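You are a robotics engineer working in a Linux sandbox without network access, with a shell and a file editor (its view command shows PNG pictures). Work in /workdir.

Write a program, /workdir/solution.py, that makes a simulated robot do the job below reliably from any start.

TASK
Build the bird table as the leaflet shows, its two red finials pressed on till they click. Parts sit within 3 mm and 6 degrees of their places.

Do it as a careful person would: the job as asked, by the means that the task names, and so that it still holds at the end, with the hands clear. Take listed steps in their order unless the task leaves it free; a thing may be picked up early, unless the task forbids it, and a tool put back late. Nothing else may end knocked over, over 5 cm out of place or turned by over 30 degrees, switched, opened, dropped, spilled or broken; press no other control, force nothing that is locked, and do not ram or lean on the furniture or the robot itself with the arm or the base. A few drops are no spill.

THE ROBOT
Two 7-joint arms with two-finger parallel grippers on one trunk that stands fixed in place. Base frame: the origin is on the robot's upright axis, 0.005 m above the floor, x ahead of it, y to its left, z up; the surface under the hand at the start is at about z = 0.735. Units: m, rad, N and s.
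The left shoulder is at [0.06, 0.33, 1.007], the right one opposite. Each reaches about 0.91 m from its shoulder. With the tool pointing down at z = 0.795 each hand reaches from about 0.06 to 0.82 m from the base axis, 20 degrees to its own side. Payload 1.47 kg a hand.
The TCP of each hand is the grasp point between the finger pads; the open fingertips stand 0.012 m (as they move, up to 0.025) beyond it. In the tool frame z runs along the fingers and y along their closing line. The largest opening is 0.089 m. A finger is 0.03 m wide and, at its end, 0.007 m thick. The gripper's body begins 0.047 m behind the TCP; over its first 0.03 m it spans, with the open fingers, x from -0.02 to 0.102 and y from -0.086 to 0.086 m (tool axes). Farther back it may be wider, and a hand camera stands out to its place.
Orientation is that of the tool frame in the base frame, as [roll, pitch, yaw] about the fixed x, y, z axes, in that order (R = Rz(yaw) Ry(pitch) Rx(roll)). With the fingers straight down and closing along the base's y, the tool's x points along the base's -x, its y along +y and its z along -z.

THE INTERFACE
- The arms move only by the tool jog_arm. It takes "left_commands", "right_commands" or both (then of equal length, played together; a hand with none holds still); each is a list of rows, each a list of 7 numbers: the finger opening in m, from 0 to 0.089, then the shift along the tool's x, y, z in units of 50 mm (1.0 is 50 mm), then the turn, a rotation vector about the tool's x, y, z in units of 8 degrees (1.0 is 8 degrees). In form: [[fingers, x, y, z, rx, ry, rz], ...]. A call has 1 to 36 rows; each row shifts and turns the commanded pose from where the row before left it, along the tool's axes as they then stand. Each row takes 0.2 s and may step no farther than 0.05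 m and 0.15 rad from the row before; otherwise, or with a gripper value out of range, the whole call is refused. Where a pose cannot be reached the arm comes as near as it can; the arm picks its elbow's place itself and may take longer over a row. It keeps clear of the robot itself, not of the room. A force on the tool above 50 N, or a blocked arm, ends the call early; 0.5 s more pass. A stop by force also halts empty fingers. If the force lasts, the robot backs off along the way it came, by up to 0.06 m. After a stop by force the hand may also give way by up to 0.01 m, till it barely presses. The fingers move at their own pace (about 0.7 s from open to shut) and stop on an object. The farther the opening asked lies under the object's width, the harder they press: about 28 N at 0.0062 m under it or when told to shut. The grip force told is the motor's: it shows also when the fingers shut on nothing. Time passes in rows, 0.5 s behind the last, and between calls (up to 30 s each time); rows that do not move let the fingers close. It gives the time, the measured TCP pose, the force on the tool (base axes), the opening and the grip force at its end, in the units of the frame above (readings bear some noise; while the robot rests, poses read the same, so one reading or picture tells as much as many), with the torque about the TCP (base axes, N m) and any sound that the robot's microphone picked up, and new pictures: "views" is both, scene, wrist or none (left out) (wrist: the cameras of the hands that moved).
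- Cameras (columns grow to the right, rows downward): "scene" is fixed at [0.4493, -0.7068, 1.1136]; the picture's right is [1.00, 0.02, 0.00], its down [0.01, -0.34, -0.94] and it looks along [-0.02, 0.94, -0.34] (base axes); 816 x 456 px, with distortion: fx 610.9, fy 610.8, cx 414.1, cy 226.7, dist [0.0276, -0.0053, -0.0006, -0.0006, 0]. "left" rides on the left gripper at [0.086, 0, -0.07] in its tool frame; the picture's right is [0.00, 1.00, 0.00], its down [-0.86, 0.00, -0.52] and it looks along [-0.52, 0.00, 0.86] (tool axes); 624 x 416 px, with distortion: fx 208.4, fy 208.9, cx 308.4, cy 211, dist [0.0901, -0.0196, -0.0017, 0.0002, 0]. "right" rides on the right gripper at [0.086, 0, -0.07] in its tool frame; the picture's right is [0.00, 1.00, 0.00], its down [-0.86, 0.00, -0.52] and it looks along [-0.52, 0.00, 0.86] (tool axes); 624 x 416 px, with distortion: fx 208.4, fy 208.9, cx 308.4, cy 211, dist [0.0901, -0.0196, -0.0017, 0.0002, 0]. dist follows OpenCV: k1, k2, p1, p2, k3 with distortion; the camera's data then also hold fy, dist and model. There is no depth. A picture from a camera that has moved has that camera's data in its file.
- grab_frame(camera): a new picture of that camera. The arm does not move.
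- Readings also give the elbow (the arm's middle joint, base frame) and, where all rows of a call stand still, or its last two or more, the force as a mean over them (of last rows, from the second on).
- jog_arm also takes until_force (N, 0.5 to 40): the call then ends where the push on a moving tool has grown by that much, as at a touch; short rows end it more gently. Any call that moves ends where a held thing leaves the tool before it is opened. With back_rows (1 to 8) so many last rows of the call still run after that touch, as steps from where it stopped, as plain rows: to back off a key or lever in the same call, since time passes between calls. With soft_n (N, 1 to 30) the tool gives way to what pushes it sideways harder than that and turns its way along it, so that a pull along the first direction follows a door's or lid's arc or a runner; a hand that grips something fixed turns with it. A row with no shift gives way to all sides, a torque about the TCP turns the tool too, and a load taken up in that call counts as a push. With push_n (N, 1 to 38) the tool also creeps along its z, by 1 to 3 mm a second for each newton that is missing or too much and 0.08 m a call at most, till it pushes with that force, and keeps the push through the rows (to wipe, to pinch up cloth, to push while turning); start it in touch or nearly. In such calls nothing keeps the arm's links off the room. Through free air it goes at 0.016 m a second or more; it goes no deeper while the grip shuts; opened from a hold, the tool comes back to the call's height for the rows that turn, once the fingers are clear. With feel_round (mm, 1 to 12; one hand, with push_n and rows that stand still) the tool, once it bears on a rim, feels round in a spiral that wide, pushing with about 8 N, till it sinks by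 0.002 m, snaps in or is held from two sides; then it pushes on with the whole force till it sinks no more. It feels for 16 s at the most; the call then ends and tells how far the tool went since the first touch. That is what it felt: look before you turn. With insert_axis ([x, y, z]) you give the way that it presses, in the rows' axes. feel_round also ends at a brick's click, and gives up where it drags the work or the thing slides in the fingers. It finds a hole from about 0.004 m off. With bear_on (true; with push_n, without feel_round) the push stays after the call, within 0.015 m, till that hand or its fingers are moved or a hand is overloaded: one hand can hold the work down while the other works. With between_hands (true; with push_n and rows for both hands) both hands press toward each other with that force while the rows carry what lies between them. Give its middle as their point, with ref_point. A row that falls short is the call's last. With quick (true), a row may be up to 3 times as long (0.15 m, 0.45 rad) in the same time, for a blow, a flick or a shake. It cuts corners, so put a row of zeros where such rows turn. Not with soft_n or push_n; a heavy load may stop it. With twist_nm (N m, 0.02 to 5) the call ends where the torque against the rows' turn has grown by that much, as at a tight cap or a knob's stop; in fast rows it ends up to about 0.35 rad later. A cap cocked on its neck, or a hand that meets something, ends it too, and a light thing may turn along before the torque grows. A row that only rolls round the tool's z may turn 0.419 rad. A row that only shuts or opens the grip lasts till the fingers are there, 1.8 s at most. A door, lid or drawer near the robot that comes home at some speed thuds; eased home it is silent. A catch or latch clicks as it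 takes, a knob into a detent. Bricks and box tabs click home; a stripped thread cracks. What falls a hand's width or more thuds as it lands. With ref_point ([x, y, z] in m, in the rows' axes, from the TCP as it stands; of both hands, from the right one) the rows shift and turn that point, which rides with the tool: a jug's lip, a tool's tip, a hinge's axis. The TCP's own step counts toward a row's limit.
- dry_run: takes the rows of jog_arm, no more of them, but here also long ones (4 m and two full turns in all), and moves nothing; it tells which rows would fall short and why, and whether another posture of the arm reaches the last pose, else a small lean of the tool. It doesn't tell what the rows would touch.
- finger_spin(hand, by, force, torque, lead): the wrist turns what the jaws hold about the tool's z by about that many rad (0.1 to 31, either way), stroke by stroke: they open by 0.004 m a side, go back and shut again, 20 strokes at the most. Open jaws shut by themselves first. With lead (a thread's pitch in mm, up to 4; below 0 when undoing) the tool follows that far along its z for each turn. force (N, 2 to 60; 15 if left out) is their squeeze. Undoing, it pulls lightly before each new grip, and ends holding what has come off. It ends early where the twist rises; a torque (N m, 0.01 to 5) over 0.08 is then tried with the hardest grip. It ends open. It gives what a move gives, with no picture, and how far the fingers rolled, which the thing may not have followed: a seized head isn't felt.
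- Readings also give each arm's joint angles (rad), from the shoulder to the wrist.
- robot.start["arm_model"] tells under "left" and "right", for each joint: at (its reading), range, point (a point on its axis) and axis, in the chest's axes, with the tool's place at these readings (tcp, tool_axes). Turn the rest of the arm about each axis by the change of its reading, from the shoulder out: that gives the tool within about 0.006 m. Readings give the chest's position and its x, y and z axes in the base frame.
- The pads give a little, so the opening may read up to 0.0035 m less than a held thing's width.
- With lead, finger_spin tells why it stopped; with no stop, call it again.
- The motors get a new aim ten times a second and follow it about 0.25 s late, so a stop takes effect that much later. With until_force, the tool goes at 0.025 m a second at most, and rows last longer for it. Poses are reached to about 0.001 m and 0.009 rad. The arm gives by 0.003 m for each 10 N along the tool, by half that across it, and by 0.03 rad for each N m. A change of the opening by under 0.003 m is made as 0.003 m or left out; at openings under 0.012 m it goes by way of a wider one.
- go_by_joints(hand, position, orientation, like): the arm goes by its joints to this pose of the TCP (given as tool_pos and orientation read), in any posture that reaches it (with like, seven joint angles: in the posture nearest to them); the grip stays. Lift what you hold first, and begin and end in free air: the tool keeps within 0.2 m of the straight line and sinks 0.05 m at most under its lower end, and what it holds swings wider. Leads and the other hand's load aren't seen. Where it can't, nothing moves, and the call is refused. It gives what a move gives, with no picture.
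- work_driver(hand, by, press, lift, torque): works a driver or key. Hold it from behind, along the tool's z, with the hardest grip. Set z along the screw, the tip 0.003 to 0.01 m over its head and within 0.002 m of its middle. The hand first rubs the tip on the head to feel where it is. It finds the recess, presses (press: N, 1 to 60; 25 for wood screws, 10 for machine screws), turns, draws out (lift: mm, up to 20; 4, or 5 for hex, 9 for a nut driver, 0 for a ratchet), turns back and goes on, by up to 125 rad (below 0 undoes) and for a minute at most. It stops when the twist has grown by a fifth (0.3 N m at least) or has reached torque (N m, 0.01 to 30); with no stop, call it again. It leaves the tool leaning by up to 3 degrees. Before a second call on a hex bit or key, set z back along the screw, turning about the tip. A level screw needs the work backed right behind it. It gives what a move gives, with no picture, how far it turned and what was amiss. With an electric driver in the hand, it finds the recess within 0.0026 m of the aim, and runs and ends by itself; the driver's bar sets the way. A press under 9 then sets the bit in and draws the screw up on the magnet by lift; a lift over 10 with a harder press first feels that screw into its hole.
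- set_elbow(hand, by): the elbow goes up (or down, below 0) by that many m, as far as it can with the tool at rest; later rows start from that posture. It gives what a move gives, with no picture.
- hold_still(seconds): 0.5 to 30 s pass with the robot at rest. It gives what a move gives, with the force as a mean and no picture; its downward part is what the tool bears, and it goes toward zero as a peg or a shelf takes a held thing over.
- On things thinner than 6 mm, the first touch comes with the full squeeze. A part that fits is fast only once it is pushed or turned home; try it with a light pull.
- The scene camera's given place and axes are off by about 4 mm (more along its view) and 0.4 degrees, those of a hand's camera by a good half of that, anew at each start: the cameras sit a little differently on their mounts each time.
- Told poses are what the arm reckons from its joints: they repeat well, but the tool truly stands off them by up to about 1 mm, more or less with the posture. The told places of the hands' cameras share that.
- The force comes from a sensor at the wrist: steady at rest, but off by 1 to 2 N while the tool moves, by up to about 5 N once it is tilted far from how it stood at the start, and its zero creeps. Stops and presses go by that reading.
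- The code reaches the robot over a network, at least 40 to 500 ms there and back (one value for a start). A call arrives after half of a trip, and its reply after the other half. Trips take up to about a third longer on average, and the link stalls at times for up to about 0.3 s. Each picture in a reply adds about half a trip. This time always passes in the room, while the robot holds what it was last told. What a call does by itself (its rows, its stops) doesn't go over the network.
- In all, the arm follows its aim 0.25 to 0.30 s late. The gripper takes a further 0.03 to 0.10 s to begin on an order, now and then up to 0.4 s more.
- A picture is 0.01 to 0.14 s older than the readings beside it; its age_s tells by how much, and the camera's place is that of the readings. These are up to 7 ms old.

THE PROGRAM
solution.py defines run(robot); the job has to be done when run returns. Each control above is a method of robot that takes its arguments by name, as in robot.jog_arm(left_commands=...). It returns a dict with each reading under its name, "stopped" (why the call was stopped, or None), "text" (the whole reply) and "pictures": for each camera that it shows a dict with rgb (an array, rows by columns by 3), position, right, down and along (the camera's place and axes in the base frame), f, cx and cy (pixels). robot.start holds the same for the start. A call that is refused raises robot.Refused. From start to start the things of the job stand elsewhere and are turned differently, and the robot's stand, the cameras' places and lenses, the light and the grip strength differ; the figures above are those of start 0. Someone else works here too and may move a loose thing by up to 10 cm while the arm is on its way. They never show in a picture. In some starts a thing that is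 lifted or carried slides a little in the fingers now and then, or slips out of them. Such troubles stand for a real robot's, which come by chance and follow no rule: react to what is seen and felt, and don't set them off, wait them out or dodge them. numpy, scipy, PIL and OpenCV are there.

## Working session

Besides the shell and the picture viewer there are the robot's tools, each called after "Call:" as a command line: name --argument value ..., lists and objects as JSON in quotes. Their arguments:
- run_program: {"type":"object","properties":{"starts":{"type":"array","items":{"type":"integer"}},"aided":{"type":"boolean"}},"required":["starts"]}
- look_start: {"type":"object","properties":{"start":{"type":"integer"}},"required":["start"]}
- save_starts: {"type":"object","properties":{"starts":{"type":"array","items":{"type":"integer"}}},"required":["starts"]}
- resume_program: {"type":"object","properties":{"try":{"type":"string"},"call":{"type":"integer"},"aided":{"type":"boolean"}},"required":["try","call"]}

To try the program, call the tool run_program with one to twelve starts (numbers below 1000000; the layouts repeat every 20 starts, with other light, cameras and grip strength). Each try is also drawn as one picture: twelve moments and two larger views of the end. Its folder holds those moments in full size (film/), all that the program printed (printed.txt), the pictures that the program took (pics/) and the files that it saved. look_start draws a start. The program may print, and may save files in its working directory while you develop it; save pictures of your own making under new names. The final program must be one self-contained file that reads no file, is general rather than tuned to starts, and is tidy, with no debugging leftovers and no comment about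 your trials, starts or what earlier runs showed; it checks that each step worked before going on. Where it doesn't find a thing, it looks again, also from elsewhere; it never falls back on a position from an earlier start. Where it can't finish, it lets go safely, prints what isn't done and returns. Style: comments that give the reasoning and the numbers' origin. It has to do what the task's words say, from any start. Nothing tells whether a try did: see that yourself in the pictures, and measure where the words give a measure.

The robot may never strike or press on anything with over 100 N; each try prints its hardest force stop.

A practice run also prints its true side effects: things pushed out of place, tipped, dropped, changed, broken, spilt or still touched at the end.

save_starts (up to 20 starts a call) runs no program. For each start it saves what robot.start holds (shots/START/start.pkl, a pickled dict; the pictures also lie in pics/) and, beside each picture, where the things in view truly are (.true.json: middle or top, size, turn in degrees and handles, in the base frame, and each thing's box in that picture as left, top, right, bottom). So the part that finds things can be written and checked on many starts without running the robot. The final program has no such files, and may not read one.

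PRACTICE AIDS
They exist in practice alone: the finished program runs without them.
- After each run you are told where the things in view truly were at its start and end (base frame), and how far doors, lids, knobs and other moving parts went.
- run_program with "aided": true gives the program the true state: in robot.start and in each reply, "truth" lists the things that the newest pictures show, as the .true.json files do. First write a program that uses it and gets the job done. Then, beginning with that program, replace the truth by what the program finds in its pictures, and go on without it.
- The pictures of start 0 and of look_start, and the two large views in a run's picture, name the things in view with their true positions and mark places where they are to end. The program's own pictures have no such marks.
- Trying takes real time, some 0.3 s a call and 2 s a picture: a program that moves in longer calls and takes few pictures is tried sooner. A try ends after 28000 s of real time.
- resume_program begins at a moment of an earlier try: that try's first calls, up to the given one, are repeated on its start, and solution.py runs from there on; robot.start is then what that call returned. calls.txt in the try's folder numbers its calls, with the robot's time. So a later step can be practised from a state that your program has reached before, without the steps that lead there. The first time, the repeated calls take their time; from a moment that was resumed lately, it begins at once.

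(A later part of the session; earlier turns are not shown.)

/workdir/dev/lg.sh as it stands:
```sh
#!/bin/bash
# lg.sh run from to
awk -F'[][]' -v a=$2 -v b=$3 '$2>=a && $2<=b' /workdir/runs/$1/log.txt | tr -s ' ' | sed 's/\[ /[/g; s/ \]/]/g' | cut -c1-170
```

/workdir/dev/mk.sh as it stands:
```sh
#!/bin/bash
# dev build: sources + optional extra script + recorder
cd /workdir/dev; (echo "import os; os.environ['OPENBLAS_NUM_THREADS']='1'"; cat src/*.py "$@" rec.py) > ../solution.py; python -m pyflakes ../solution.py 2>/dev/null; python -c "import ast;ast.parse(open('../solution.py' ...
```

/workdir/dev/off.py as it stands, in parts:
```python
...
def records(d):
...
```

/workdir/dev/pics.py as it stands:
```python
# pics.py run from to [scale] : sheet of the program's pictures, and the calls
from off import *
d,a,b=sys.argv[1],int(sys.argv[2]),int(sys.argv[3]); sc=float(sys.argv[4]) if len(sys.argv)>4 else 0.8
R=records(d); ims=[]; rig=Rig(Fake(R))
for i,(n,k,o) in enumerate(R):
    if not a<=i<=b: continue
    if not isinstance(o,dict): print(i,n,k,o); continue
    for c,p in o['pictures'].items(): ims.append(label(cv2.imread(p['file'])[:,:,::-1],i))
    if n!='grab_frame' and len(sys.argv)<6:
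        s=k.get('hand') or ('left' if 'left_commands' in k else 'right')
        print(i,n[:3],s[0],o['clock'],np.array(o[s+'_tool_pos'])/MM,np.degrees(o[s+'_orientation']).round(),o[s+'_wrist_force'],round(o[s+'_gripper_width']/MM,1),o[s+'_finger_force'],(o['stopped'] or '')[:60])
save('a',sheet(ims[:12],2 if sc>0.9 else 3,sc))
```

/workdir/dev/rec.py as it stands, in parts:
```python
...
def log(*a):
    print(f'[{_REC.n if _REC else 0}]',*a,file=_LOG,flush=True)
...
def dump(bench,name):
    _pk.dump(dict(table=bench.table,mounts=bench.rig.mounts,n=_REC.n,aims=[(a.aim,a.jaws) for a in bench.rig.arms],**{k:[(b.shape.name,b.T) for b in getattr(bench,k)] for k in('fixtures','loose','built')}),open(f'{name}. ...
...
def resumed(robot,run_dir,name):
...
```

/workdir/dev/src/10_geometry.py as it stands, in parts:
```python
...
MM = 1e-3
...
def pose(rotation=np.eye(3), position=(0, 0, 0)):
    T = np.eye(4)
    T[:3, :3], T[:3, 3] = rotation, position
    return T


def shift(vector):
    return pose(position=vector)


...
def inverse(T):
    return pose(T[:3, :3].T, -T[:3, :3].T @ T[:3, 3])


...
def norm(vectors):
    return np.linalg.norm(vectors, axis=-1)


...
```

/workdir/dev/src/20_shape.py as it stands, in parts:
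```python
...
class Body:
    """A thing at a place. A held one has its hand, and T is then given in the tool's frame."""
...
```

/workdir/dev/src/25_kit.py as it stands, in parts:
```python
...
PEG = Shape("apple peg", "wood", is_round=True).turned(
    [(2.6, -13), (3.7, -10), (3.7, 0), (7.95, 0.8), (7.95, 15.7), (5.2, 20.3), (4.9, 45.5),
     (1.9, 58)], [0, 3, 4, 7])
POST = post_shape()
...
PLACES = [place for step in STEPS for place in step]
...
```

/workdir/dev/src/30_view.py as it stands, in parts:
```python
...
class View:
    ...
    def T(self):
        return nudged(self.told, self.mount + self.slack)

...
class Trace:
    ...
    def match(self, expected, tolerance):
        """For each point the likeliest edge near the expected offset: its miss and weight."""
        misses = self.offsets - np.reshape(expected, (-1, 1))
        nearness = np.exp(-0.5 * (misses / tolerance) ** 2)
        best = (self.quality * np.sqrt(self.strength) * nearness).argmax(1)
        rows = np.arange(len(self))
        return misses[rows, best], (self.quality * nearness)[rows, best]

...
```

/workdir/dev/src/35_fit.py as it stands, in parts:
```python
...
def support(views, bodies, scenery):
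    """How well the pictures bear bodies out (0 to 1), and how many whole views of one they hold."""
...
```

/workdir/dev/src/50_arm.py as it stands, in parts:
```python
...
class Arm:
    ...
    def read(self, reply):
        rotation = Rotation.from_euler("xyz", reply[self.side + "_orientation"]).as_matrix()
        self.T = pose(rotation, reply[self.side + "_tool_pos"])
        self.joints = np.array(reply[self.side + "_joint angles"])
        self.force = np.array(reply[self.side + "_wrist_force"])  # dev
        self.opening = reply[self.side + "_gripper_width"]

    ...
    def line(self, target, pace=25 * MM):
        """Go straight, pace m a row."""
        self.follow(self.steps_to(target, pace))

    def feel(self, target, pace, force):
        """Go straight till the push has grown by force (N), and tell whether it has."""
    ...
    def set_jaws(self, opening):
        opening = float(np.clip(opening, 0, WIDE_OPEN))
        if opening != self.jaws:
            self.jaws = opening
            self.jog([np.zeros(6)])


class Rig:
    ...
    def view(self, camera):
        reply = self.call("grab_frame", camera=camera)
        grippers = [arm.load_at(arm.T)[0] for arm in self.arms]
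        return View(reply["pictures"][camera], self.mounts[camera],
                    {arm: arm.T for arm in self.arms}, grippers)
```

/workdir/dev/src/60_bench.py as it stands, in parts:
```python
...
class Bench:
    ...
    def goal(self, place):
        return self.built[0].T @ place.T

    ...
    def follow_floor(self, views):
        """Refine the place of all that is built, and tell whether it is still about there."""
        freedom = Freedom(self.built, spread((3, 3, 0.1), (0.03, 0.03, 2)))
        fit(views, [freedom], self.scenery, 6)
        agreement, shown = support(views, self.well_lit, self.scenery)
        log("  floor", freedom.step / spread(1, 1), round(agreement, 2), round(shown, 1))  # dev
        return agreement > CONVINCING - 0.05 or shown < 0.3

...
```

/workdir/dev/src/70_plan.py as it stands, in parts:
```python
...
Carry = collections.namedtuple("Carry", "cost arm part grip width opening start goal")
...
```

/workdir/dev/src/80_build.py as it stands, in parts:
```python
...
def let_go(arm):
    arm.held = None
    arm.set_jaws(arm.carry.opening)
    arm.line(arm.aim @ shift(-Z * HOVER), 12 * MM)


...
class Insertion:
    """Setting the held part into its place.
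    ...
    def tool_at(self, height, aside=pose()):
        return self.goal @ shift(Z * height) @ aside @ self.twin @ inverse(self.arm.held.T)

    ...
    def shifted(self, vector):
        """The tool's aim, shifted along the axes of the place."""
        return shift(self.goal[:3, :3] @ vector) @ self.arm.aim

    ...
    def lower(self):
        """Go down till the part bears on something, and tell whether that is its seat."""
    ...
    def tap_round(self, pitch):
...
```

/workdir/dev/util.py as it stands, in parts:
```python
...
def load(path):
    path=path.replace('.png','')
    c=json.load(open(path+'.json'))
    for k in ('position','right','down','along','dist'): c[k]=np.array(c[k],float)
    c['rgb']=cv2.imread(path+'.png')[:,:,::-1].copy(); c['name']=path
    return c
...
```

View /workdir/tmp/a.png

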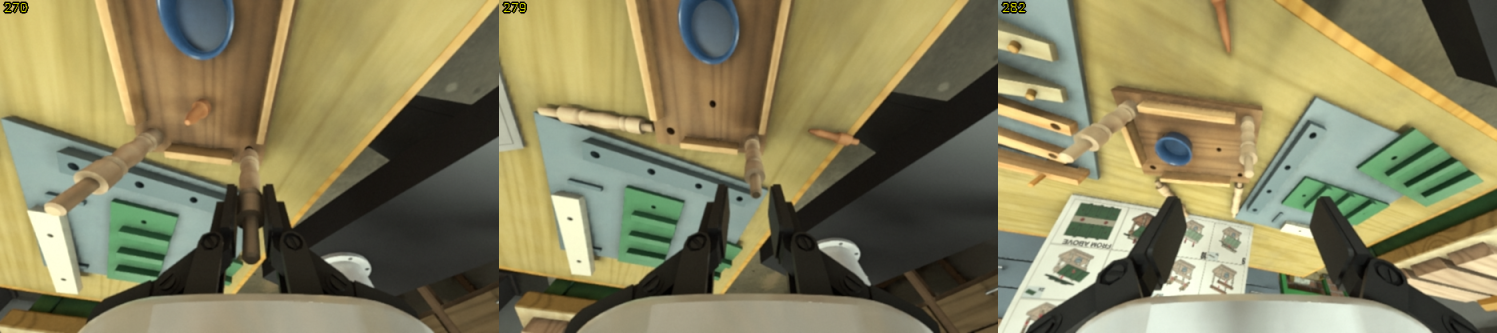

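```bash
cd /workdir/dev && cat > t24.py <<'EOF'
# insertion patterns over runs
import re,glob,sys,collections,numpy as np
rows=[]
for d in sorted(sum((glob.glob(f'/workdir/runs/{p}_*') for p in sys.argv[1].split(',')),[])):
    L=open(d+'/log.txt').read().splitlines(); seq=[]; pend=None
    for l in L:
        m=re.match(r'\[(\d+)\]\s+(.*)',l)
        if not m: continue
        n,t=int(m[1]),m[2]
        f=lambda s:[float(x) for x in re.findall(r'-?\d+\.?\d*',s)]
        if t.startswith('PLAN'): seq=[]
        elif t.startswith('down'): v=f(t); seq.append((int(v[0]),v[3],v[1],v[2]))
        elif t.startswith('wiggle'): seq.append('w')
        elif t.startswith('TAPS'): pend=(d[-11:],n,re.match(r'TAPS ([a-z ]+) \d',t)[1],list(seq))
        elif t.startswith('floor') and pend: v=f(t); rows.append(pend+(np.hypot(v[0],v[1]),v[5])); pend=None
import pickle; pickle.dump(rows,open('/tmp/rows.pkl','wb'))
by=collections.defaultdict(collections.Counter)
for d,n,name,seq,sh,a in rows:
    kind='wiggle' if 'w' in seq[-3:] else 'forced' if len(seq)>1 and seq[-1][0]==6 and seq[-2][1]>4 else 'plain'
    by[name][kind]+=1
    if name in sys.argv[2:] and kind!='plain' or sh>2: print(d,n,name,kind,[s if s=='w' else (s[0],round(s[1])) for s in seq[-6:]],round(sh,1),a)
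for k,v in by.items(): print(k,dict(v))
EOF
python t24.py 017,018,019 post "apple peg"
```

```text
017_start72 233 apple peg forced [(3, 12), (6, 0)] 0.3 0.04
017_start72 346 post forced [(3, 13), (6, 0)] 0.7 0.04
017_start72 399 post wiggle [(3, 13), (6, 13), (3, 12), (6, 12), 'w', (3, 1)] 0.9 0.09
017_start73 145 long slat wiggle [(3, 6), (6, 5), (3, 7), (6, 6), 'w', (3, 0)] 2.1 0.52
017_start73 244 post forced [(3, 12), (6, 12), (3, 11), (6, 0)] 0.4 0.07
017_start74 212 post forced [(3, 11), (6, -1)] 0.4 0.08
017_start76 167 apple peg wiggle [(3, 11), (6, 11), (3, 11), (6, 11), 'w', (3, 0)] 0.6 -0.08
017_start76 240 post forced [(3, 13), (6, 0)] 0.2 -0.06
018_start75 253 post forced [(3, 13), (6, 11), (3, 12), (6, -1)] 0.3 0.13
018_start78 187 apple peg forced [(3, 10), (6, 0)] 0.4 0.04
018_start78 261 post forced [(3, 12), (6, 0)] 0.4 0.12
018_start78 308 post forced [(3, 12), (6, 0)] 0.7 -0.06
018_start79 276 post forced [(3, 12), (6, 0)] 0.2 0.06
018_start79 301 post forced [(3, 13), (6, 0)] 0.4 -0.01
018_start80 278 post forced [(3, 12), (6, 0)] 0.4 -0.02
018_start81 249 post forced [(3, 13), (6, 13), (3, 12), (6, -1)] 0.2 -0.07
018_start81 276 post forced [(3, 12), (6, 11), (3, 12), (6, 0)] 4.8 1.43
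018_start82 214 post forced [(3, 13), (6, 0)] 0.2 0.05
018_start82 237 post forced [(3, 12), (6, 0)] 0.2 0.01
018_start83 149 apple peg forced [(3, 11), (6, -1)] 0.1 0.04
018_start83 225 post wiggle [(3, 13), (6, 12), (3, 12), (6, 12), 'w', (3, 0)] 0.4 -0.04
018_start83 276 post forced [(3, 13), (6, 0)] 0.2 0.06
018_start85 247 post forced [(3, 11), (6, -1)] 0.1 -0.01
018_start86 152 apple peg forced [(3, 11), (6, 11), (3, 11), (6, 0)] 0.3 -0.02
019_start88 212 post forced [(3, 14), (6, 1)] 1.2 0.02
019_start88 238 post forced [(3, 12), (6, 0)] 0.1 0.16
019_start89 233 post wiggle [(3, 2), (6, 2), 'w', (3, 2), (6, 2)] 0.2 0.04
019_start92 416 apple peg forced [(3, 12), (6, 0)] 0.5 0.03
019_start92 465 post forced [(3, 13), (6, 1)] 0.4 -0.1
019_start92 543 post wiggle [(3, 15), (6, 3), 'w', (3, 3), (6, 3)] 0.4 -0.16
019_start93 207 post forced [(3, 13), (6, 1)] 0.1 -0.03
019_start93 285 post forced [(3, 13), (6, 0)] 0.2 -0.01
019_start94 214 post wiggle [(3, 3), (6, 3), 'w', (3, 3), (6, 3)] 0.6 -0.0
019_start94 243 post wiggle [(3, 3), (6, 3), 'w', (3, 3), (6, 3)] 0.2 0.06
019_start94 272 post wiggle [(3, 15), (6, 3), 'w', (3, 3), (6, 3)] 0.5 -0.07
019_start95 246 post wiggle [(3, 13), (6, 13), (3, 12), (6, 12), 'w', (3, 0)] 0.4 -0.07
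019_start96 274 post forced [(3, 13), (6, 0)] 0.1 0.01
019_start97 190 apple peg forced [(3, 11), (6, 0)] 0.2 -0.07
019_start97 290 post forced [(3, 12), (6, 0)] 5.6 1.44
019_start98 227 post wiggle [(3, 13), (6, 13), (3, 13), (6, 13), 'w', (3, 0)] 0.3 -0.0
019_start98 280 post wiggle [(3, 3), (6, 3), 'w', (3, 3), (6, 3)] 0.4 -0.18
019_start99 226 post wiggle [(3, 15), (6, 2), 'w', (3, 2), (6, 2)] 0.1 -0.01
019_start99 306 post wiggle [(3, 2), (6, 2), 'w', (3, 1)] 0.3 0.18
short slat {'forced': 10, 'plain': 30, 'wiggle': 16}
long slat {'plain': 23, 'wiggle': 11, 'forced': 21}
apple peg {'forced': 6, 'plain': 20, 'wiggle': 1}
seed dish {'plain': 25, 'wiggle': 4}
post {'plain': 72, 'forced': 23, 'wiggle': 12}
wall plate {'plain': 46, 'wiggle': 2}
gable {'plain': 47}
ridge beam {'forced': 10, 'plain': 10, 'wiggle': 4}
roof panel {'plain': 44, 'wiggle': 2}
ridge cap {'plain': 16, 'forced': 6}
finial {'plain': 25, 'wiggle': 6, 'forced': 11}
```

```bash
cd /workdir/dev && cat off.py | head -60; cat exC.py; grep -n "^ *28[89]\|^ *29[012]" ../runs/019_start97/calls.txt | cut -c1-150
```

```text
# offline helpers: load sources, replay recordings
import glob,os,pickle,time,sys,json
for _f in sorted(glob.glob('/workdir/dev/src/*.py')): exec(compile(open(_f).read(),_f,'exec'))
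from util import save,sheet,label
np.set_printoptions(precision=2,suppress=True,linewidth=200)
def log(*a): print(*a)
def records(d):
    d=glob.glob('/workdir/runs/'+d)[0]; out=[]
    with open(d+'/rec.pkl','rb') as f:
        while True:
            try: out.append(pickle.load(f))
            except EOFError: break
    files={c:sorted(glob.glob(f'{d}/pics/*_{c}.png'),key=lambda p:int(os.path.basename(p).split('_')[0])) for c in('scene','left','right')}
    for n,k,o in out:
        if isinstance(o,dict):
            for c,p in o['pictures'].items(): p['file']=files[c].pop(0) if files[c] else None
    return out
def withrgb(o):
    o=dict(o); o['pictures']={c:{**p,'rgb':cv2.imread(p['file'])[:,:,::-1].copy()} for c,p in o['pictures'].items()}; return o
class Fake:
    class Refused(Exception): pass
    def __init__(s,recs): s.recs=recs; s.start=withrgb(recs[0][2]); s.n=0
def allviews(d):
    R=records(d); rig=Rig(Fake(R)); V=[]
    for i,(n,k,o) in enumerate(R):
        if not isinstance(o,dict): continue
        for a in rig.arms:
            if a.side+'_tool_pos' in o: a.read(o)
        for c in o['pictures']:
            rig.robot.grab_frame=lambda camera: withrgb(o); v=rig.view(c); v.cam=c; v.n=i; V.append(v)
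    return R,rig,V
def draw(v,bodies,k=2,others=None):
    im=cv2.resize(v.rgb,None,fx=k,fy=k,interpolation=cv2.INTER_CUBIC)
    for b in bodies:
        t=Trace(v,b,bodies if others is None else others,3)
        if not len(t): continue
        e,w=t.match(0,1)
        for p,x in zip(t.pixels,w): cv2.circle(im,tuple(np.round(((p+.5)*k-.5)*16).astype(int).tolist()),12,(0,255,0) if x>0.4 else (255,0,255),-1,cv2.LINE_AA,4)
    return im
def desc(b): return f"{b.shape.name} {b.centre/MM} {Rotation.from_matrix(b.T[:3,:3]).as_euler('xyz',degrees=True)}"
def loadscene(d):
    R,rig,V=allviews('00[67]_start'+str(d))
    B,m,sl=pickle.load(open(f'/workdir/tmp/scene{d}.pkl','rb'))
    for k in m: rig.mounts[k][:]=m[k]
    for v,s in zip(V,sl): v.slack[:]=s
    S={s.name:s for s in globals().values() if isinstance(s,Shape)}; S.setdefault('tray',Shape("tray","grey",[Z]).block(329.6,299.6,11.3))
    return R,rig,V,[Body(S[n],T) for n,T in B]
def loadbench(d,name='bench'):
    R=records(d); rig=Rig(Fake(R)); b=Bench(rig); D=pickle.load(open(glob.glob(f'/workdir/runs/{d}/{name}.pkl')[0],'rb'))
    S={s.name:s for s in list(globals().values())+list(TRAYS) if isinstance(s,Shape)}
    for k in D['mounts']: rig.mounts[k][:]=D['mounts'][k]
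    for k in('fixtures','loose','built'): setattr(b,k,[Body(S[n],T) for n,T in D[k]])
    b.table=D['table']; return b
def runviews(d,name='bench'):
    R,rig,V=allviews(d); b=loadbench(d,name)
    for k in rig.mounts: rig.mounts[k][:]=b.rig.mounts[k]
    return R,b,{v.n:v for v in V if v.n}
def crop(v,b,r=45,k=5,others=(),over=True):
    u,w=np.rint(v.project(moved(b.seen_at(v),b.shape.centre))).astype(int)
    im=draw(v,[b] if over else [],k,list(others)); im=cv2.copyMakeBorder(im,r*k,r*k,r*k,r*k,0)
def show(r): return ' '.join(f"{c.arm.side[0]}{[int(np.degrees(np.arccos(np.clip(-(T@c.grip)[2,2],-1,1)))) for T in(c.start,c.goal)]} {(c.grip[:3,3]/MM).round()}" for c in r.carries)+f" {r.cost:.1f}"+('' if r.final else ' RELAY')
def drop(B,shape,roll=40):
    b=B.bench; part=[x for x in b.loose if x.shape is shape][0]
    c=cheapest(best_carry(s,s) for s in [Stance(b,a,part,part.T) for a in b.rig.arms]); arm=c.arm
    T=next(itertools.islice(free_spots(b,part,shape.rests[-1]),3,None)); spot=moved(T,shape.centre)
    take(b,c); now=moved(arm.T@arm.held.T,shape.centre)
    b.travel(arm,shift((spot-now)*(1,1,0)+Z*0.04)@arm.aim); arm.line(arm.aim@turn(X*roll*DEG))
    arm.held=None; arm.set_jaws(c.width+0.02); log('DROPPED',shape.name)
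    B.carries=[c]; B.regroup([p for p in PLACES if p.shape is shape][0],0); arm.failures.clear()
def upright(B,part,hand=False):
    b=B.bench; shape=part.shape
    for i in range(4):
        if shape.same_way_up(part.T[2,:3],Z): log('UPRIGHT',desc(part)); return
        T=next(free_spots(b,part,pose())); r=best_route(b,[part],T) or make_room(b,[part])
        log('PLAN',desc(part),r and show(r))
        if not r: return
        try:
            B.carries=r.carries
            for c in r.carries: take(b,c); b.rig.view('scene')
            put_down(b,c.arm,c.goal)
        except Setback as e: log('SETBACK',e)
        rest=[x for x in b.loose[:-1] if x is not part]
        B.regroup([p for p in PLACES if p.shape is shape][0],0)
        part=[x for x in b.loose if x.shape is shape][-1]
_full=run
def run(robot):
    global HANDOVER_COST
    n=int(os.getcwd().split('start')[-1].split('/')[0])
    if n not in (70,67,72,62,64): return _full(robot)
    B=Builder(robot); B.survey(); b=B.bench; dump(b,'bench')
    if n in(70,67,64):
        HANDOVER_COST=-20 if n==64 else 30
        for part in [x for x in b.loose if x.shape is FINIAL]: upright(B,part)
        for k in range(2):
            drop(B,FINIAL,55); upright(B,b.loose[-1])
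    if n==72:
        for shape in SHORT_SLAT,LONG_SLAT,PEG,DISH,POST:
            drop(B,shape); B.order=[p for p in PLACES if p.shape is shape]
            try: B.build()
            except Setback as e: log('GAVE UP',e); B.stand_back()
    if n==62:
        for shape in BEAM,GABLE,RIDGE,CAP,PANEL:
            try: drop(B,shape); upright(B,b.loose[-1])
            except Setback as e: log('GAVE UP',e); B.stand_back()
    B.stand_back()
288:288 501.1 s jog_arm
289:289 503.5 s jog_arm
290:290 507.5 s jog_arm
291:291 508.6 s jog_arm
292:292 510.2 s jog_arm
```

```bash
cd /workdir && cat > solution.py <<'EOF'
import pickle
def run(robot):
    R=[]
    with open('/workdir/runs/019_start97/rec.pkl','rb') as f:
        for i in range(294): R.append(pickle.load(f))
    for i in (290,291,292):
        n,k,o=R[i]; r=robot.jog_arm(views='both',**k)
        print(i,r['clock'],r['left_tool_pos'],r['left_wrist_force'],r.get('heard'),r['stopped'])
EOF
```

```text
(no output)
```

Call:
resume_program --try "019_start97" --call 289

```text
start 97: the program ran to its end; ended at 510 s after 3 calls; force stops 0; side effects: none; picture: runs/020_start97/film.png
truly, at the start (base frame, m): bird table floor middle [0.621, 0.077, 0.744], turned 166.0 degrees; long rim slat middle [0.473, -0.116, 0.761], turned -94.0 degrees; short rim slat middle [0.464, -0.253, 0.761], turned -94.0 degrees; long rim slat middle [0.516, -0.119, 0.761], turned -94.0 degrees; short rim slat middle [0.578, -0.239, 0.761], turned -169.0 degrees; blue seed dish middle [0.572, -0.3, 0.759], turned -94.0 degrees; apple peg middle [0.643, -0.319, 0.783], turned -94.0 degrees; turned post middle [0.499, 0.251, 0.812], turned -89.0 degrees; turned post middle [0.569, 0.252, 0.812], turned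 -89.0 degrees; turned post middle [0.639, 0.254, 0.812], turned -89.0 degrees; turned post middle [0.709, 0.256, 0.812], turned -89.0 degrees; wall plate beam middle [0.657, -0.16, 0.754], turned -94.0 degrees; bird table gable middle [0.56, -0.132, 0.768], turned -4.0 degrees; green roof panel middle [0.503, 0.411, 0.756], turned -89.0 degrees; wall plate beam middle [0.707, -0.163, 0.754], turned -94.0 degrees; bird table gable middle [0.61, -0.135, 0.768], turned -4.0 degrees
truly, at the end (base frame, m): bird table floor middle [0.622, 0.076, 0.744], turned 166.0 degrees; long rim slat middle [0.637, 0.138, 0.76], turned -14.0 degrees; short rim slat middle [0.708, 0.055, 0.76], turned -104.0 degrees; long rim slat middle [0.606, 0.014, 0.76], turned -14.0 degrees; short rim slat middle [0.535, 0.098, 0.76], turned -104.0 degrees; blue seed dish middle [0.651, 0.069, 0.76], turned 145.0 degrees; apple peg middle [0.585, 0.086, 0.776], turned -93.0 degrees; turned post middle [0.686, 0.003, 0.804], turned -125.0 degrees; turned post middle [0.569, 0.252, 0.812], turned -89.0 degrees; turned post middle [0.557, 0.149, 0.804], turned -116.0 degrees; turned post middle [0.713, 0.11, 0.804], turned -121.0 degrees; wall plate beam middle [0.657, -0.16, 0.754], turned -94.0 degrees; bird table gable middle [0.56, -0.132, 0.768], turned -4.0 degrees; green roof panel middle [0.503, 0.411, 0.756], turned -89.0 degrees; wall plate beam middle [0.707, -0.163, 0.754], turned -94.0 degrees; bird table gable middle [0.61, -0.135, 0.768], turned -4.0 degrees
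290 507.4 [0.5569, 0.1495, 0.847] [-0.1, 0.5, 0.7] None stopped in row 16 (left hand): the force on the tool changed by as much as was asked; the commanded pose now lies on the row's line, as far along as the tool got
291 508.5 [0.5569, 0.1495, 0.847] [-0.1, -0.1, 0.3] None None
292 510.2 [0.5569, 0.1497, 0.9021] [-0.1, 0.0, 0.0] None None
```

```bash
cd /workdir/dev && cat > exD.py <<'EOF'
def run(robot):
    B=resumed(robot,'019_start97','bench8'); b=B.bench; arm=B.rig.arms[0]
    arm.aim=arm.T; arm.jaws=0.012
    place=min([p for p in PLACES if p.shape is POST],key=lambda p:norm(b.goal(p)[:2,3]-arm.T[:2,3]))
    held=inverse(arm.T)@shift(Z*11.8*MM)@b.goal(place); arm.held=Body(POST,held,arm)
    arm.carry=Carry(0,arm,None,inverse(held),0.02,0.03,None,b.goal(place))
    I=Insertion(b,arm,place); rng=np.random.default_rng(1)
    arm.line(I.shifted(Z*8*MM))
    for i in range(70):
        v=[B.rig.view('left')]; before=b.built[0].T
        ok=b.follow_floor(v); b.follow_floor(v); I.goal=b.goal(place)
        moved_=norm((before-b.built[0].T)[:2,3])/MM
        log('TRIAL',i,'moved',round(moved_,1),[round(support(v,[x],b.scenery)[0],1) for x in b.built if x.shape is PEG])
        if moved_>2.5 or not ok: log('EVENT'); print('EVENT',i)
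        if not ok: break
        a=rng.uniform(0,6.28); r=rng.uniform(0.6,1.3)*MM; aside=shift((r*np.cos(a),r*np.sin(a),0))
        arm.line(I.tool_at(16*MM,aside))
        arm.feel(I.shifted(-Z*26*MM),MM,6); log(' at',round(r/MM,1),round(I.height/MM,1))
        arm.line(I.shifted(Z*(20*MM-I.height)),4*MM)
EOF
./mk.sh exD.py; python -c "
import pickle
for n in (7,8): D=pickle.load(open(f'/workdir/runs/019_start97/bench{n}.pkl','rb')); print(n,D['n'],[x[0] for x in D['built']])"
```

```text
7 246 ['floor', 'short slat', 'short slat', 'long slat', 'long slat', 'apple peg', 'seed dish', 'post']
8 270 ['floor', 'short slat', 'short slat', 'long slat', 'long slat', 'apple peg', 'seed dish', 'post', 'post']
```

Call:
resume_program --try "019_start97" --call 289

```text
start 97: the program ran to its end; ended at 673 s after 112 calls; force stops 0; side effects: bird post is still touched; picture: runs/021_start97/film.png
truly, at the start (base frame, m): bird table floor middle [0.621, 0.077, 0.744], turned 166.0 degrees; long rim slat middle [0.473, -0.116, 0.761], turned -94.0 degrees; short rim slat middle [0.464, -0.253, 0.761], turned -94.0 degrees; long rim slat middle [0.516, -0.119, 0.761], turned -94.0 degrees; short rim slat middle [0.578, -0.239, 0.761], turned -169.0 degrees; blue seed dish middle [0.572, -0.3, 0.759], turned -94.0 degrees; apple peg middle [0.643, -0.319, 0.783], turned -94.0 degrees; turned post middle [0.499, 0.251, 0.812], turned -89.0 degrees; turned post middle [0.569, 0.252, 0.812], turned -89.0 degrees; turned post middle [0.639, 0.254, 0.812], turned -89.0 degrees; turned post middle [0.709, 0.256, 0.812], turned -89.0 degrees; wall plate beam middle [0.657, -0.16, 0.754], turned -94.0 degrees; bird table gable middle [0.56,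 -0.132, 0.768], turned -4.0 degrees; green roof panel middle [0.503, 0.411, 0.756], turned -89.0 degrees; wall plate beam middle [0.707, -0.163, 0.754], turned -94.0 degrees; bird table gable middle [0.61, -0.135, 0.768], turned -4.0 degrees
truly, at the end (base frame, m): bird table floor middle [0.622, 0.076, 0.744], turned 166.0 degrees; long rim slat middle [0.637, 0.138, 0.76], turned -14.0 degrees; short rim slat middle [0.708, 0.055, 0.76], turned -104.0 degrees; long rim slat middle [0.606, 0.014, 0.76], turned -14.0 degrees; short rim slat middle [0.535, 0.098, 0.76], turned -104.0 degrees; blue seed dish middle [0.651, 0.069, 0.76], turned 145.0 degrees; apple peg middle [0.585, 0.086, 0.776], turned -93.0 degrees; turned post middle [0.686, 0.003, 0.804], turned -125.0 degrees; turned post middle [0.569, 0.252, 0.812], turned -89.0 degrees; turned post middle [0.546, 0.152, 0.817], turned -119.0 degrees; turned post middle [0.713, 0.11, 0.804], turned -121.0 degrees; wall plate beam middle [0.657, -0.16, 0.754], turned -94.0 degrees; bird table gable middle [0.56, -0.132, 0.768], turned -4.0 degrees; green roof panel middle [0.503, 0.411, 0.756], turned -89.0 degrees; wall plate beam middle [0.707, -0.163, 0.754], turned -94.0 degrees; bird table gable middle [0.61, -0.135, 0.768], turned -4.0 degrees
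EXC Setback('the left arm fell short')
```

```bash
cd /workdir/dev && grep -v floor ../runs/021_start97/log.txt | cut -c1-100 | paste - - | head -40;  python pics.py 021_start97 104 113
```

```text
[2] TRIAL 0 moved 0.2 [np.float64(0.5)]	[4]  at 1.3 0.5
[6] TRIAL 1 moved 0.6 [np.float64(0.5)]	[8]  at 1.3 14.3
[10] TRIAL 2 moved 0.6 [np.float64(0.5)]	[12]  at 0.9 14.0
[14] TRIAL 3 moved 0.3 [np.float64(0.5)]	[16]  at 0.9 13.9
[18] TRIAL 4 moved 0.1 [np.float64(0.4)]	[20]  at 0.6 13.9
[22] TRIAL 5 moved 0.2 [np.float64(0.5)]	[24]  at 1.0 14.0
[26] TRIAL 6 moved 0.3 [np.float64(0.5)]	[28]  at 1.2 14.0
[30] TRIAL 7 moved 0.1 [np.float64(0.5)]	[32]  at 0.9 13.8
[34] TRIAL 8 moved 0.2 [np.float64(0.5)]	[36]  at 0.9 13.7
[38] TRIAL 9 moved 0.2 [np.float64(0.5)]	[40]  at 0.8 13.9
[42] TRIAL 10 moved 0.1 [np.float64(0.5)]	[44]  at 0.8 13.6
[46] TRIAL 11 moved 0.3 [np.float64(0.5)]	[48]  at 1.3 13.5
[50] TRIAL 12 moved 0.3 [np.float64(0.5)]	[52]  at 1.1 13.1
[54] TRIAL 13 moved 0.3 [np.float64(0.5)]	[56]  at 0.8 13.1
[58] TRIAL 14 moved 0.4 [np.float64(0.5)]	[60]  at 1.3 12.7
[62] TRIAL 15 moved 0.1 [np.float64(0.5)]	[64]  at 0.7 12.3
[66] TRIAL 16 moved 0.3 [np.float64(0.5)]	[68]  at 1.1 11.8
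[70] TRIAL 17 moved 0.2 [np.float64(0.5)]	[72]  at 1.2 10.8
[74] TRIAL 18 moved 0.1 [np.float64(0.5)]	[76]  at 1.0 -1.3
[78] TRIAL 19 moved 0.1 [np.float64(0.5)]	[80]  at 0.6 -2.1
[82] TRIAL 20 moved 0.1 [np.float64(0.5)]	[84]  at 1.2 -2.4
[86] TRIAL 21 moved 0.1 [np.float64(0.5)]	[88]  at 0.8 -11.0
[90] TRIAL 22 moved 0.0 [np.float64(0.5)]	[92]  at 1.0 -11.5
[94] TRIAL 23 moved 0.1 [np.float64(0.5)]	[96]  at 1.1 -12.3
[98] TRIAL 24 moved 0.2 [np.float64(0.5)]	[100]  at 1.2 -12.6
[102] TRIAL 25 moved 0.1 [np.float64(0.5)]	[104]  at 1.2 -12.9
[106] TRIAL 26 moved 0.2 [np.float64(0.5)]	[108]  at 1.2 -13.3
[110] TRIAL 27 moved 0.2 [np.float64(0.5)]	[112] Traceback (most recent call last):
  File "solution.py", line 2257, in run	    try: _run(_REC)
         ~~~~^^^^^^	  File "solution.py", line 2223, in run
    arm.line(I.tool_at(16*MM,aside))	    ~~~~~~~~^^^^^^^^^^^^^^^^^^^^^^^^
  File "solution.py", line 1134, in line	    self.follow(self.steps_to(target, pace))
    ~~~~~~~~~~~^^^^^^^^^^^^^^^^^^^^^^^^^^^^^	  File "solution.py", line 1124, in follow
    self.check(reply["stopped"] or "out of reach" in reply["text"]	    ~~~~~~~~~~^^^^^^^^^^^^^^^^^^^^^^^^^^^^^^^^^^^^^^^^^^^^^^^^^^^^
               or np.any(np.abs(step_between(self.aim, self.T)) > spread(6, 2)))	               ^^^^^^^^^^^^^^^^^^^^^^^^^^^^^^^^^^^^^^^^^^^^^^^^^^^^^^^^^^^^^^^^^
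  File "solution.py", line 1093, in check	    raise Setback(f"the {self.side} arm fell short")
<run_path>.Setback: the left arm fell short	
[112] wall 320 in calls 315 cpu 6	
104 jog l 657.5 [558.8 150.6 833.1] [180.   0. -19.] [0.2, 0.1, 3.8] 19.6 21.5 
105 jog l 660.0 [557.5 150.8 863.7] [180.   0. -19.] [-0.2, 0.0, -0.5] 19.6 21.6 
107 jog l 661.1 [555.6 148.7 856.7] [180.   0. -19.] [-0.3, -0.2, 0.1] 19.6 22.1 
108 jog l 667.1 [556.7 148.8 832.8] [180.   0. -19.] [-0.2, 0.1, 2.9] 19.6 21.6 
109 jog l 669.5 [556.3 148.8 863.4] [180.   0. -19.] [-0.3, 0.3, -0.4] 19.6 21.8 
111 jog l 670.6 [556.6 148.8 855.8] [180.   0. -19.] [-0.3, 0.2, -0.2] 19.6 21.6 
112 hol r 672.7 [ 329.8 -549.7 1069.6] [-180.    0.  -90.] [0.6, -0.4, -0.4] 88.7 0.2 
```

```bash
cd /workdir/dev && python - <<'EOF'
s=open('exD.py').read()
i=s.index("        a=rng.uniform")
s=s[:i]+'''        a=rng.uniform(0,6.28); r=rng.uniform(0.0,0.8)*MM; aside=shift((r*np.cos(a),r*np.sin(a),0))
        arm.line(I.tool_at(11*MM,aside))
        arm.feel(I.shifted(-Z*21*MM),MM,6); log(' at',round(r/MM,1),round(I.height/MM,1))
        arm.line(I.shifted(Z*(10*MM-I.height)),4*MM)
'''
open('exD.py','w').write(s.replace('Z*8*MM','-Z*MM').replace('range(70)','range(80)').replace("[round(support(v,[x],b.scenery)[0],1) for x in b.built if x.shape is PEG]","np.array([support(v,[x],b.scenery)[0] for x in b.built if x.shape is PEG])"))
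EOF
./mk.sh exD.py
```

```text
(no output)
```

Call:
resume_program --try "019_start97" --call 289

```text
start 97: the program ran to its end; ended at 988 s after 321 calls; force stops 0; side effects: bird post is still touched; picture: runs/022_start97/film.png
truly, at the start (base frame, m): bird table floor middle [0.621, 0.077, 0.744], turned 166.0 degrees; long rim slat middle [0.473, -0.116, 0.761], turned -94.0 degrees; short rim slat middle [0.464, -0.253, 0.761], turned -94.0 degrees; long rim slat middle [0.516, -0.119, 0.761], turned -94.0 degrees; short rim slat middle [0.578, -0.239, 0.761], turned -169.0 degrees; blue seed dish middle [0.572, -0.3, 0.759], turned -94.0 degrees; apple peg middle [0.643, -0.319, 0.783], turned -94.0 degrees; turned post middle [0.499, 0.251, 0.812], turned -89.0 degrees; turned post middle [0.569, 0.252, 0.812], turned -89.0 degrees; turned post middle [0.639, 0.254, 0.812], turned -89.0 degrees; turned post middle [0.709, 0.256, 0.812], turned -89.0 degrees; wall plate beam middle [0.657, -0.16, 0.754], turned -94.0 degrees; bird table gable middle [0.56, -0.132, 0.768], turned -4.0 degrees; green roof panel middle [0.503, 0.411, 0.756], turned -89.0 degrees; wall plate beam middle [0.707, -0.163, 0.754], turned -94.0 degrees; bird table gable middle [0.61, -0.135, 0.768], turned -4.0 degrees
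truly, at the end (base frame, m): bird table floor middle [0.617, 0.061, 0.744], turned 174.0 degrees; long rim slat middle [0.624, 0.125, 0.76], turned -6.0 degrees; short rim slat middle [0.705, 0.051, 0.76], turned -96.0 degrees; long rim slat middle [0.61, -0.002, 0.76], turned -6.0 degrees; short rim slat middle [0.528, 0.071, 0.76], turned -97.0 degrees; blue seed dish middle [0.647, 0.058, 0.76], turned 152.0 degrees; apple peg middle [0.579, 0.066, 0.776], turned -85.0 degrees; turned post middle [0.69, -0.003, 0.804], turned -118.0 degrees; turned post middle [0.569, 0.252, 0.812], turned -89.0 degrees; turned post middle [0.544, 0.125, 0.815], turned -113.0 degrees; turned post middle [0.702, 0.107, 0.804], turned -113.0 degrees; wall plate beam middle [0.657, -0.16, 0.754], turned -94.0 degrees; bird table gable middle [0.56, -0.132, 0.768], turned -4.0 degrees; green roof panel middle [0.503, 0.411, 0.756], turned -89.0 degrees; wall plate beam middle [0.707, -0.163, 0.754], turned -94.0 degrees; bird table gable middle [0.61, -0.135, 0.768], turned -4.0 degrees
```

```bash
cd /workdir/dev && grep -E "TRIAL" ../runs/022_start97/log.txt | awk '{printf "%s ", $5}'; echo; grep " at " ../runs/022_start97/log.txt | awk '{printf "%s ", $4}'; echo; for s in 88 89 91 92 93 94 95 96 97 98 99; do echo -n "$s: "; grep -c SLID ../runs/019_start$s/log.txt; done; ls ../runs/019_start97/film ../runs/018_start81/film; python - <<'EOF'
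from off import *
for d,a,b in (('019_start97',286,293),('018_start81',271,279)):
    R=records(d)
    for i in range(a,b):
        n,k,o=R[i]
        if n=='jog_arm': print(i,o['left_moment'],o['left_wrist_force'],np.array(o['left_tool_pos'])*1000,o['left_orientation'],o.get('heard'))
EOF
```

```text
0.3 0.7 0.9 0.4 0.2 0.4 0.2 0.4 0.7 0.3 0.3 0.2 0.1 0.3 0.3 0.5 0.3 0.1 0.1 0.5 0.1 0.2 0.1 0.2 0.2 1.0 0.1 0.6 0.3 0.0 0.1 0.2 0.2 0.3 0.6 0.3 0.3 0.1 0.1 0.2 0.1 0.2 0.1 0.3 0.1 0.3 0.2 0.1 0.1 0.5 0.3 0.0 0.1 0.1 0.1 0.2 0.1 0.3 0.0 0.4 0.2 0.1 0.1 0.1 0.2 0.1 0.6 0.4 0.0 0.1 0.2 0.3 0.1 0.4 0.4 0.3 0.2 0.5 0.5 0.5 
0.6 0.3 0.3 0.6 0.8 0.6 0.4 0.4 0.2 0.5 0.6 0.4 0.5 0.4 0.5 0.5 0.6 0.8 0.5 0.5 0.5 0.2 0.3 0.3 0.5 0.5 0.4 0.5 0.2 0.3 0.1 0.2 0.2 0.1 0.2 0.1 0.2 0.3 0.1 -0.1 -0.0 -0.2 0.0 0.2 0.2 -0.0 -0.2 -0.2 -0.2 -0.4 -0.1 -0.1 -0.1 -0.1 -0.2 -0.2 -0.4 -0.4 -0.4 -0.2 -0.4 -0.5 -0.4 -0.4 -0.5 -0.7 -0.6 -0.5 -0.8 -0.5 -0.5 -0.4 -0.4 -0.7 -0.7 -0.7 -0.8 -0.6 -0.7 -0.7 
88: 3
89: 3
91: 2
92: 2
93: 0
94: 3
95: 0
96: 2
97: 0
98: 2
99: 1
../runs/018_start81/film:
00_0s.png
01_18s.png
02_61s.png
03_127s.png
04_162s.png
05_204s.png
06_253s.png
07_318s.png
08_399s.png
09_523s.png
10_669s.png
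11_794s.png

../runs/019_start97/film:
00_0s.png
01_17s.png
02_57s.png
03_115s.png
04_196s.png
05_247s.png
06_345s.png
07_435s.png
08_618s.png
09_784s.png
10_1051s.png
11_1151s.png
286 [-0.02, -0.06, 0.0] [-0.5, 0.3, -0.1] [556.7 149.8 868. ] [3.133, 0.002, -0.34] None
288 [0.0, -0.02, 0.0] [-0.1, 0.1, 0.1] [557.2 149.8 864.6] [3.133, 0.002, -0.34] None
289 [0.05, -0.03, 0.0] [0.0, 0.4, -0.3] [557.2 149.6 858.4] [3.134, 0.003, -0.34] None
290 [0.0, -0.04, 0.0] [0.0, 0.3, 0.2] [557.8 149.4 847. ] [3.133, 0.002, -0.34] None
291 [0.02, -0.05, 0.0] [-0.3, -0.1, 0.2] [556.4 149.5 847.1] [3.133, 0.002, -0.34] None
292 [-0.02, 0.0, -0.01] [-0.1, 0.2, -0.2] [557.1 149.7 901.6] [3.133, 0.002, -0.34] None
271 [-0.02, -0.07, -0.01] [-0.5, 0.2, -0.3] [404.5 211.3 878.2] [3.14, 0.0, -0.91] None
272 [0.03, -0.04, 0.0] [-0.5, 0.3, 0.1] [404.3 211.6 872.2] [3.14, 0.002, -0.91] None
273 [-0.01, -0.07, 0.0] [-0.6, 0.2, -0.3] [404.5 211.6 871.7] [3.14, 0.0, -0.91] None
274 [0.0, -0.08, 0.0] [-0.7, 0.1, -0.3] [404.6 211.8 873.7] [3.14, 0.0, -0.91] None
275 [0.0, -0.08, -0.01] [-0.4, 0.5, 0.3] [404.6 210.3 872.5] [-3.141, 0.0, -0.91] None
276 [0.0, -0.06, 0.0] [-0.8, 0.1, 0.5] [404.4 210.7 859.8] [3.14, 0.0, -0.91] None
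277 [0.0, -0.08, 0.0] [-0.6, 0.1, -0.1] [404.5 210.6 859.8] [3.14, 0.0, -0.91] None
278 [-0.01, -0.05, -0.01] [-0.5, 0.1, -0.5] [404.7 210.6 914.8] [-3.141, 0.0, -0.91] None
```

```bash
cd /workdir/dev && python - <<'EOF'
s=open('exD.py').read()
i=s.index("    arm.line(I.shifted(-Z*MM))")
s=s[:i]+'''    I.lower()
    for i in range(60):
        log('RELEASE',i,arm.T[:3,3]/MM)
        let_go(arm)
        v=[B.rig.view('left')]; before=b.built[0].T
        ok=b.follow_floor(v); b.follow_floor(v); I.goal=b.goal(place)
        moved_=norm((before-b.built[0].T)[:2,3])/MM
        log('TRIAL',i,'moved',round(moved_,1),np.array([support(v,[x],b.scenery)[0] for x in b.built if x.shape is PEG]))
        if moved_>2.5 or not ok: log('EVENT'); print('EVENT',i)
        if not ok: break
        arm.held=None; tool=I.goal@shift(Z*93*MM); tool[:3,:3]=arm.aim[:3,:3]
        arm.line(tool,12*MM); arm.set_jaws(0.012)
        held=inverse(arm.T)@I.goal; held[1,3]=0
        arm.held=Body(POST,held,arm); I.twin=pose()
        arm.line(I.shifted(Z*19*MM),6*MM)
        a=rng.uniform(0,6.28); r=rng.uniform(0.6,1.1)*MM; aside=shift((r*np.cos(a),r*np.sin(a),0))
        arm.line(I.tool_at(16*MM,aside))
        if not I.lower() and not I.tap_round(0.5*MM): break
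'''
open('exD.py','w').write(s)
EOF
./mk.sh exD.py
```

```text
(no output)
```

Call:
resume_program --try "019_start97" --call 289

```text
start 97: the program ran to its end; ended at 843 s after 217 calls; force stops 0; side effects: none; picture: runs/023_start97/film.png
truly, at the start (base frame, m): bird table floor middle [0.621, 0.077, 0.744], turned 166.0 degrees; long rim slat middle [0.473, -0.116, 0.761], turned -94.0 degrees; short rim slat middle [0.464, -0.253, 0.761], turned -94.0 degrees; long rim slat middle [0.516, -0.119, 0.761], turned -94.0 degrees; short rim slat middle [0.578, -0.239, 0.761], turned -169.0 degrees; blue seed dish middle [0.572, -0.3, 0.759], turned -94.0 degrees; apple peg middle [0.643, -0.319, 0.783], turned -94.0 degrees; turned post middle [0.499, 0.251, 0.812], turned -89.0 degrees; turned post middle [0.569, 0.252, 0.812], turned -89.0 degrees; turned post middle [0.639, 0.254, 0.812], turned -89.0 degrees; turned post middle [0.709, 0.256, 0.812], turned -89.0 degrees; wall plate beam middle [0.657, -0.16, 0.754], turned -94.0 degrees; bird table gable middle [0.56, -0.132, 0.768], turned -4.0 degrees; green roof panel middle [0.503, 0.411, 0.756], turned -89.0 degrees; wall plate beam middle [0.707, -0.163, 0.754], turned -94.0 degrees; bird table gable middle [0.61, -0.135, 0.768], turned -4.0 degrees
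truly, at the end (base frame, m): bird table floor middle [0.632, 0.077, 0.744], turned 162.0 degrees; long rim slat middle [0.652, 0.138, 0.76], turned -18.0 degrees; short rim slat middle [0.717, 0.049, 0.76], turned -108.0 degrees; long rim slat middle [0.625, 0.035, 0.757], turned -19.0 degrees; short rim slat middle [0.548, 0.104, 0.76], turned -108.0 degrees; blue seed dish middle [0.661, 0.068, 0.76], turned 141.0 degrees; apple peg middle [0.596, 0.089, 0.776], turned -74.0 degrees; turned post middle [0.681, -0.09, 0.756], turned -4.0 degrees; turned post middle [0.569, 0.252, 0.812], turned -89.0 degrees; turned post middle [0.573, 0.154, 0.804], turned -120.0 degrees; turned post middle [0.611, 0.191, 0.745], turned -104.0 degrees; wall plate beam middle [0.657, -0.16, 0.754], turned -94.0 degrees; bird table gable middle [0.56, -0.132, 0.768], turned -4.0 degrees; green roof panel middle [0.503, 0.411, 0.756], turned -89.0 degrees; wall plate beam middle [0.707, -0.163, 0.754], turned -94.0 degrees; bird table gable middle [0.61, -0.135, 0.768], turned -4.0 degrees
EVENT 24
```

```bash
cd /workdir/dev && grep -E "down|TRIAL" ../runs/023_start97/log.txt | tr -d '[]' | awk '/down/{printf "%s:%s ", $3,$6} /TRIAL/{print "-> " $3, $5}' ; ./lg.sh 023_start97 207 220;  python pics.py 023_start97 199 217
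```

```text
3.0:0.3 -> 0 0.5
3.0:11.81 6.0:0.21 -> 1 0.2
3.0:-0.19 -> 2 0.4
3.0:0.21 -> 3 0.3
3.0:12.6 6.0:-0.2 -> 4 0.2
3.0:-0.1 -> 5 0.2
3.0:14.01 6.0:14.01 3.0:-0.1 -> 6 0.2
3.0:-0.1 -> 7 0.2
3.0:-0.29 -> 8 0.1
3.0:0.4 -> 9 0.4
3.0:0. -> 10 0.3
3.0:12.8 6.0:0.01 -> 11 0.3
3.0:11.8 6.0:0. -> 12 0.3
3.0:-0.3 -> 13 0.4
3.0:11.8 6.0:0.1 -> 14 0.2
3.0:-0.3 -> 15 0.1
3.0:12. 6.0:0. -> 16 0.2
3.0:12.9 6.0:12.9 3.0:-0.1 -> 17 0.2
3.0:12.8 6.0:12.41 3.0:0. -> 18 0.3
3.0:-0.2 -> 19 0.2
3.0:12.4 6.0:0.2 -> 20 0.2
3.0:13. 6.0:12.8 3.0:-0. -> 21 0.1
3.0:11.4 6.0:-0.2 -> 22 0.5
3.0:-0.3 -> 23 0.1
3.0:13.1 6.0:0.3 -> 24 3.7
[208] floor [-0.07 -0.11 0.06 -0.01 0.01 0.02] 0.62 3.6
[208] floor [0.02 0.01 0.05 -0.01 0. -0.01] 0.62 3.6
[208] TRIAL 23 moved 0.1 [0.52]
[213] down 3.0 [-1.33 -0.36 13.1] [-0.1 0.2 -0.1]
[214] down 6.0 [-1.94 0.04 0.3] [-0.2 0.2 0.2]
[214] RELEASE 24 [558.6 148.7 846.3]
[216] HEARD thud
[217] floor [2.7 0.24 0. -0. 0. -0.03] 0.14 3.6
[217] floor [0.91 0.65 0.03 -0. 0. -0.65] 0.14 3.6
[217] TRIAL 24 moved 3.7 [0.13]
[217] EVENT
[217] wall 586 in calls 581 cpu 6
199 jog l 817.3 [557.3 150.1 900.8] [180.   0. -19.] [-0.2, -0.1, -0.4] 30.4 0.1 
201 jog l 819.3 [556.7 149.8 846.1] [180.   0. -19.] [-0.2, -0.2, 0.0] 30.4 0.0 
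202 jog l 820.3 [556.7 150.  846.2] [180.   1. -19.] [-0.1, 0.1, 0.1] 19.6 22.5 
203 jog l 821.7 [557.  149.2 864.6] [180.   1. -19.] [-0.2, 0.0, -0.4] 19.6 22.7 
204 jog l 822.5 [557.2 151.3 862.3] [180.   0. -19.] [-0.2, 0.0, -0.4] 19.6 22.0 
205 jog l 826.7 [556.8 150.4 845.9] [180.   0. -19.] [0.1, -0.3, 0.4] 19.6 21.4 stopped in row 18 (left hand): the force on the tool changed
206 jog l 827.7 [556.8 150.4 845.9] [180.   0. -19.] [0.1, 0.0, 0.0] 30.4 0.1 
207 jog l 829.4 [556.7 150.7 901.6] [180.   0. -19.] [-0.1, 0.0, -0.4] 30.4 0.0 
209 jog l 831.2 [557.1 149.7 846.1] [180.   0. -19.] [0.2, -0.2, -0.1] 30.4 0.0 
210 jog l 832.3 [556.9 149.7 846. ] [180.   0. -19.] [0.0, -0.2, 0.1] 19.6 21.9 
211 jog l 833.7 [557.3 149.4 864.6] [180.   1. -19.] [-0.1, -0.1, -0.7] 19.6 21.9 
212 jog l 834.5 [558.8 149.3 862.2] [180.   0. -19.] [-0.2, 0.1, -0.1] 19.6 21.7 
213 jog l 836.3 [558.3 149.2 859.1] [180.   1. -19.] [-0.1, 0.2, -0.1] 19.6 22.2 stopped in row 6 (left hand): the force on the tool changed 
214 jog l 840.5 [558.6 148.7 846.3] [180.   0. -19.] [-0.2, 0.2, 0.2] 19.6 21.8 stopped in row 18 (left hand): the force on the tool changed
215 jog l 841.5 [562.3 147.9 852.2] [180.  -0. -19.] [2.5, 0.1, 6.6] 31.7 2.0 
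216 jog l 843.1 [558.3 148.8 901.3] [180.   0. -19.] [0.1, -0.2, -0.2] 30.4 0.0 
```

View /workdir/tmp/a.png

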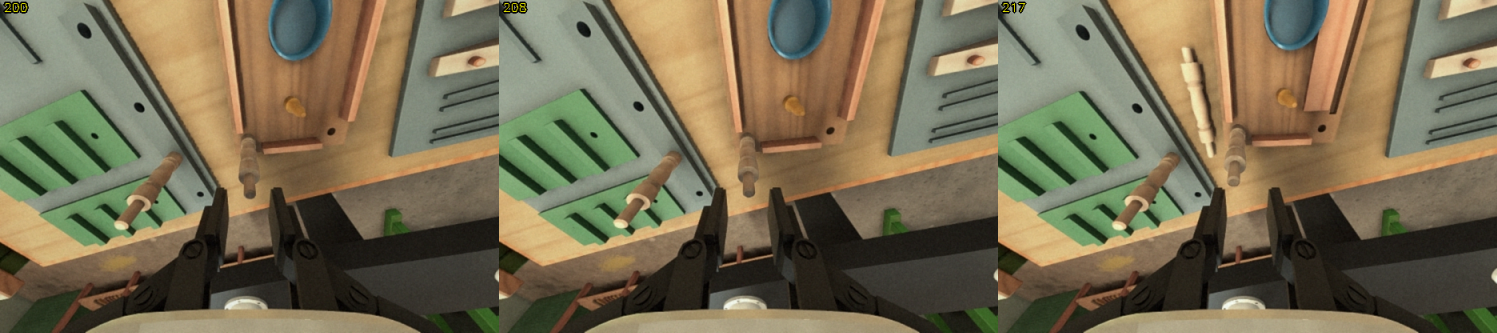

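```bash
cd /workdir && cat > solution.py <<'EOF'
def show(t,r): print(t,r['clock'],r['left_tool_pos'],r['left_wrist_force'],r['left_moment'],r['left_gripper_width'],r.get('heard'))
def run(robot):
    show('start',robot.start)
    show('open',robot.jog_arm(left_commands=[[0.03,0,0,0,0,0,0]]))
    show('up',robot.jog_arm(left_commands=[[0.03,0,0,-0.22,0,0,0]]*5))
EOF
```

```text
(no output)
```

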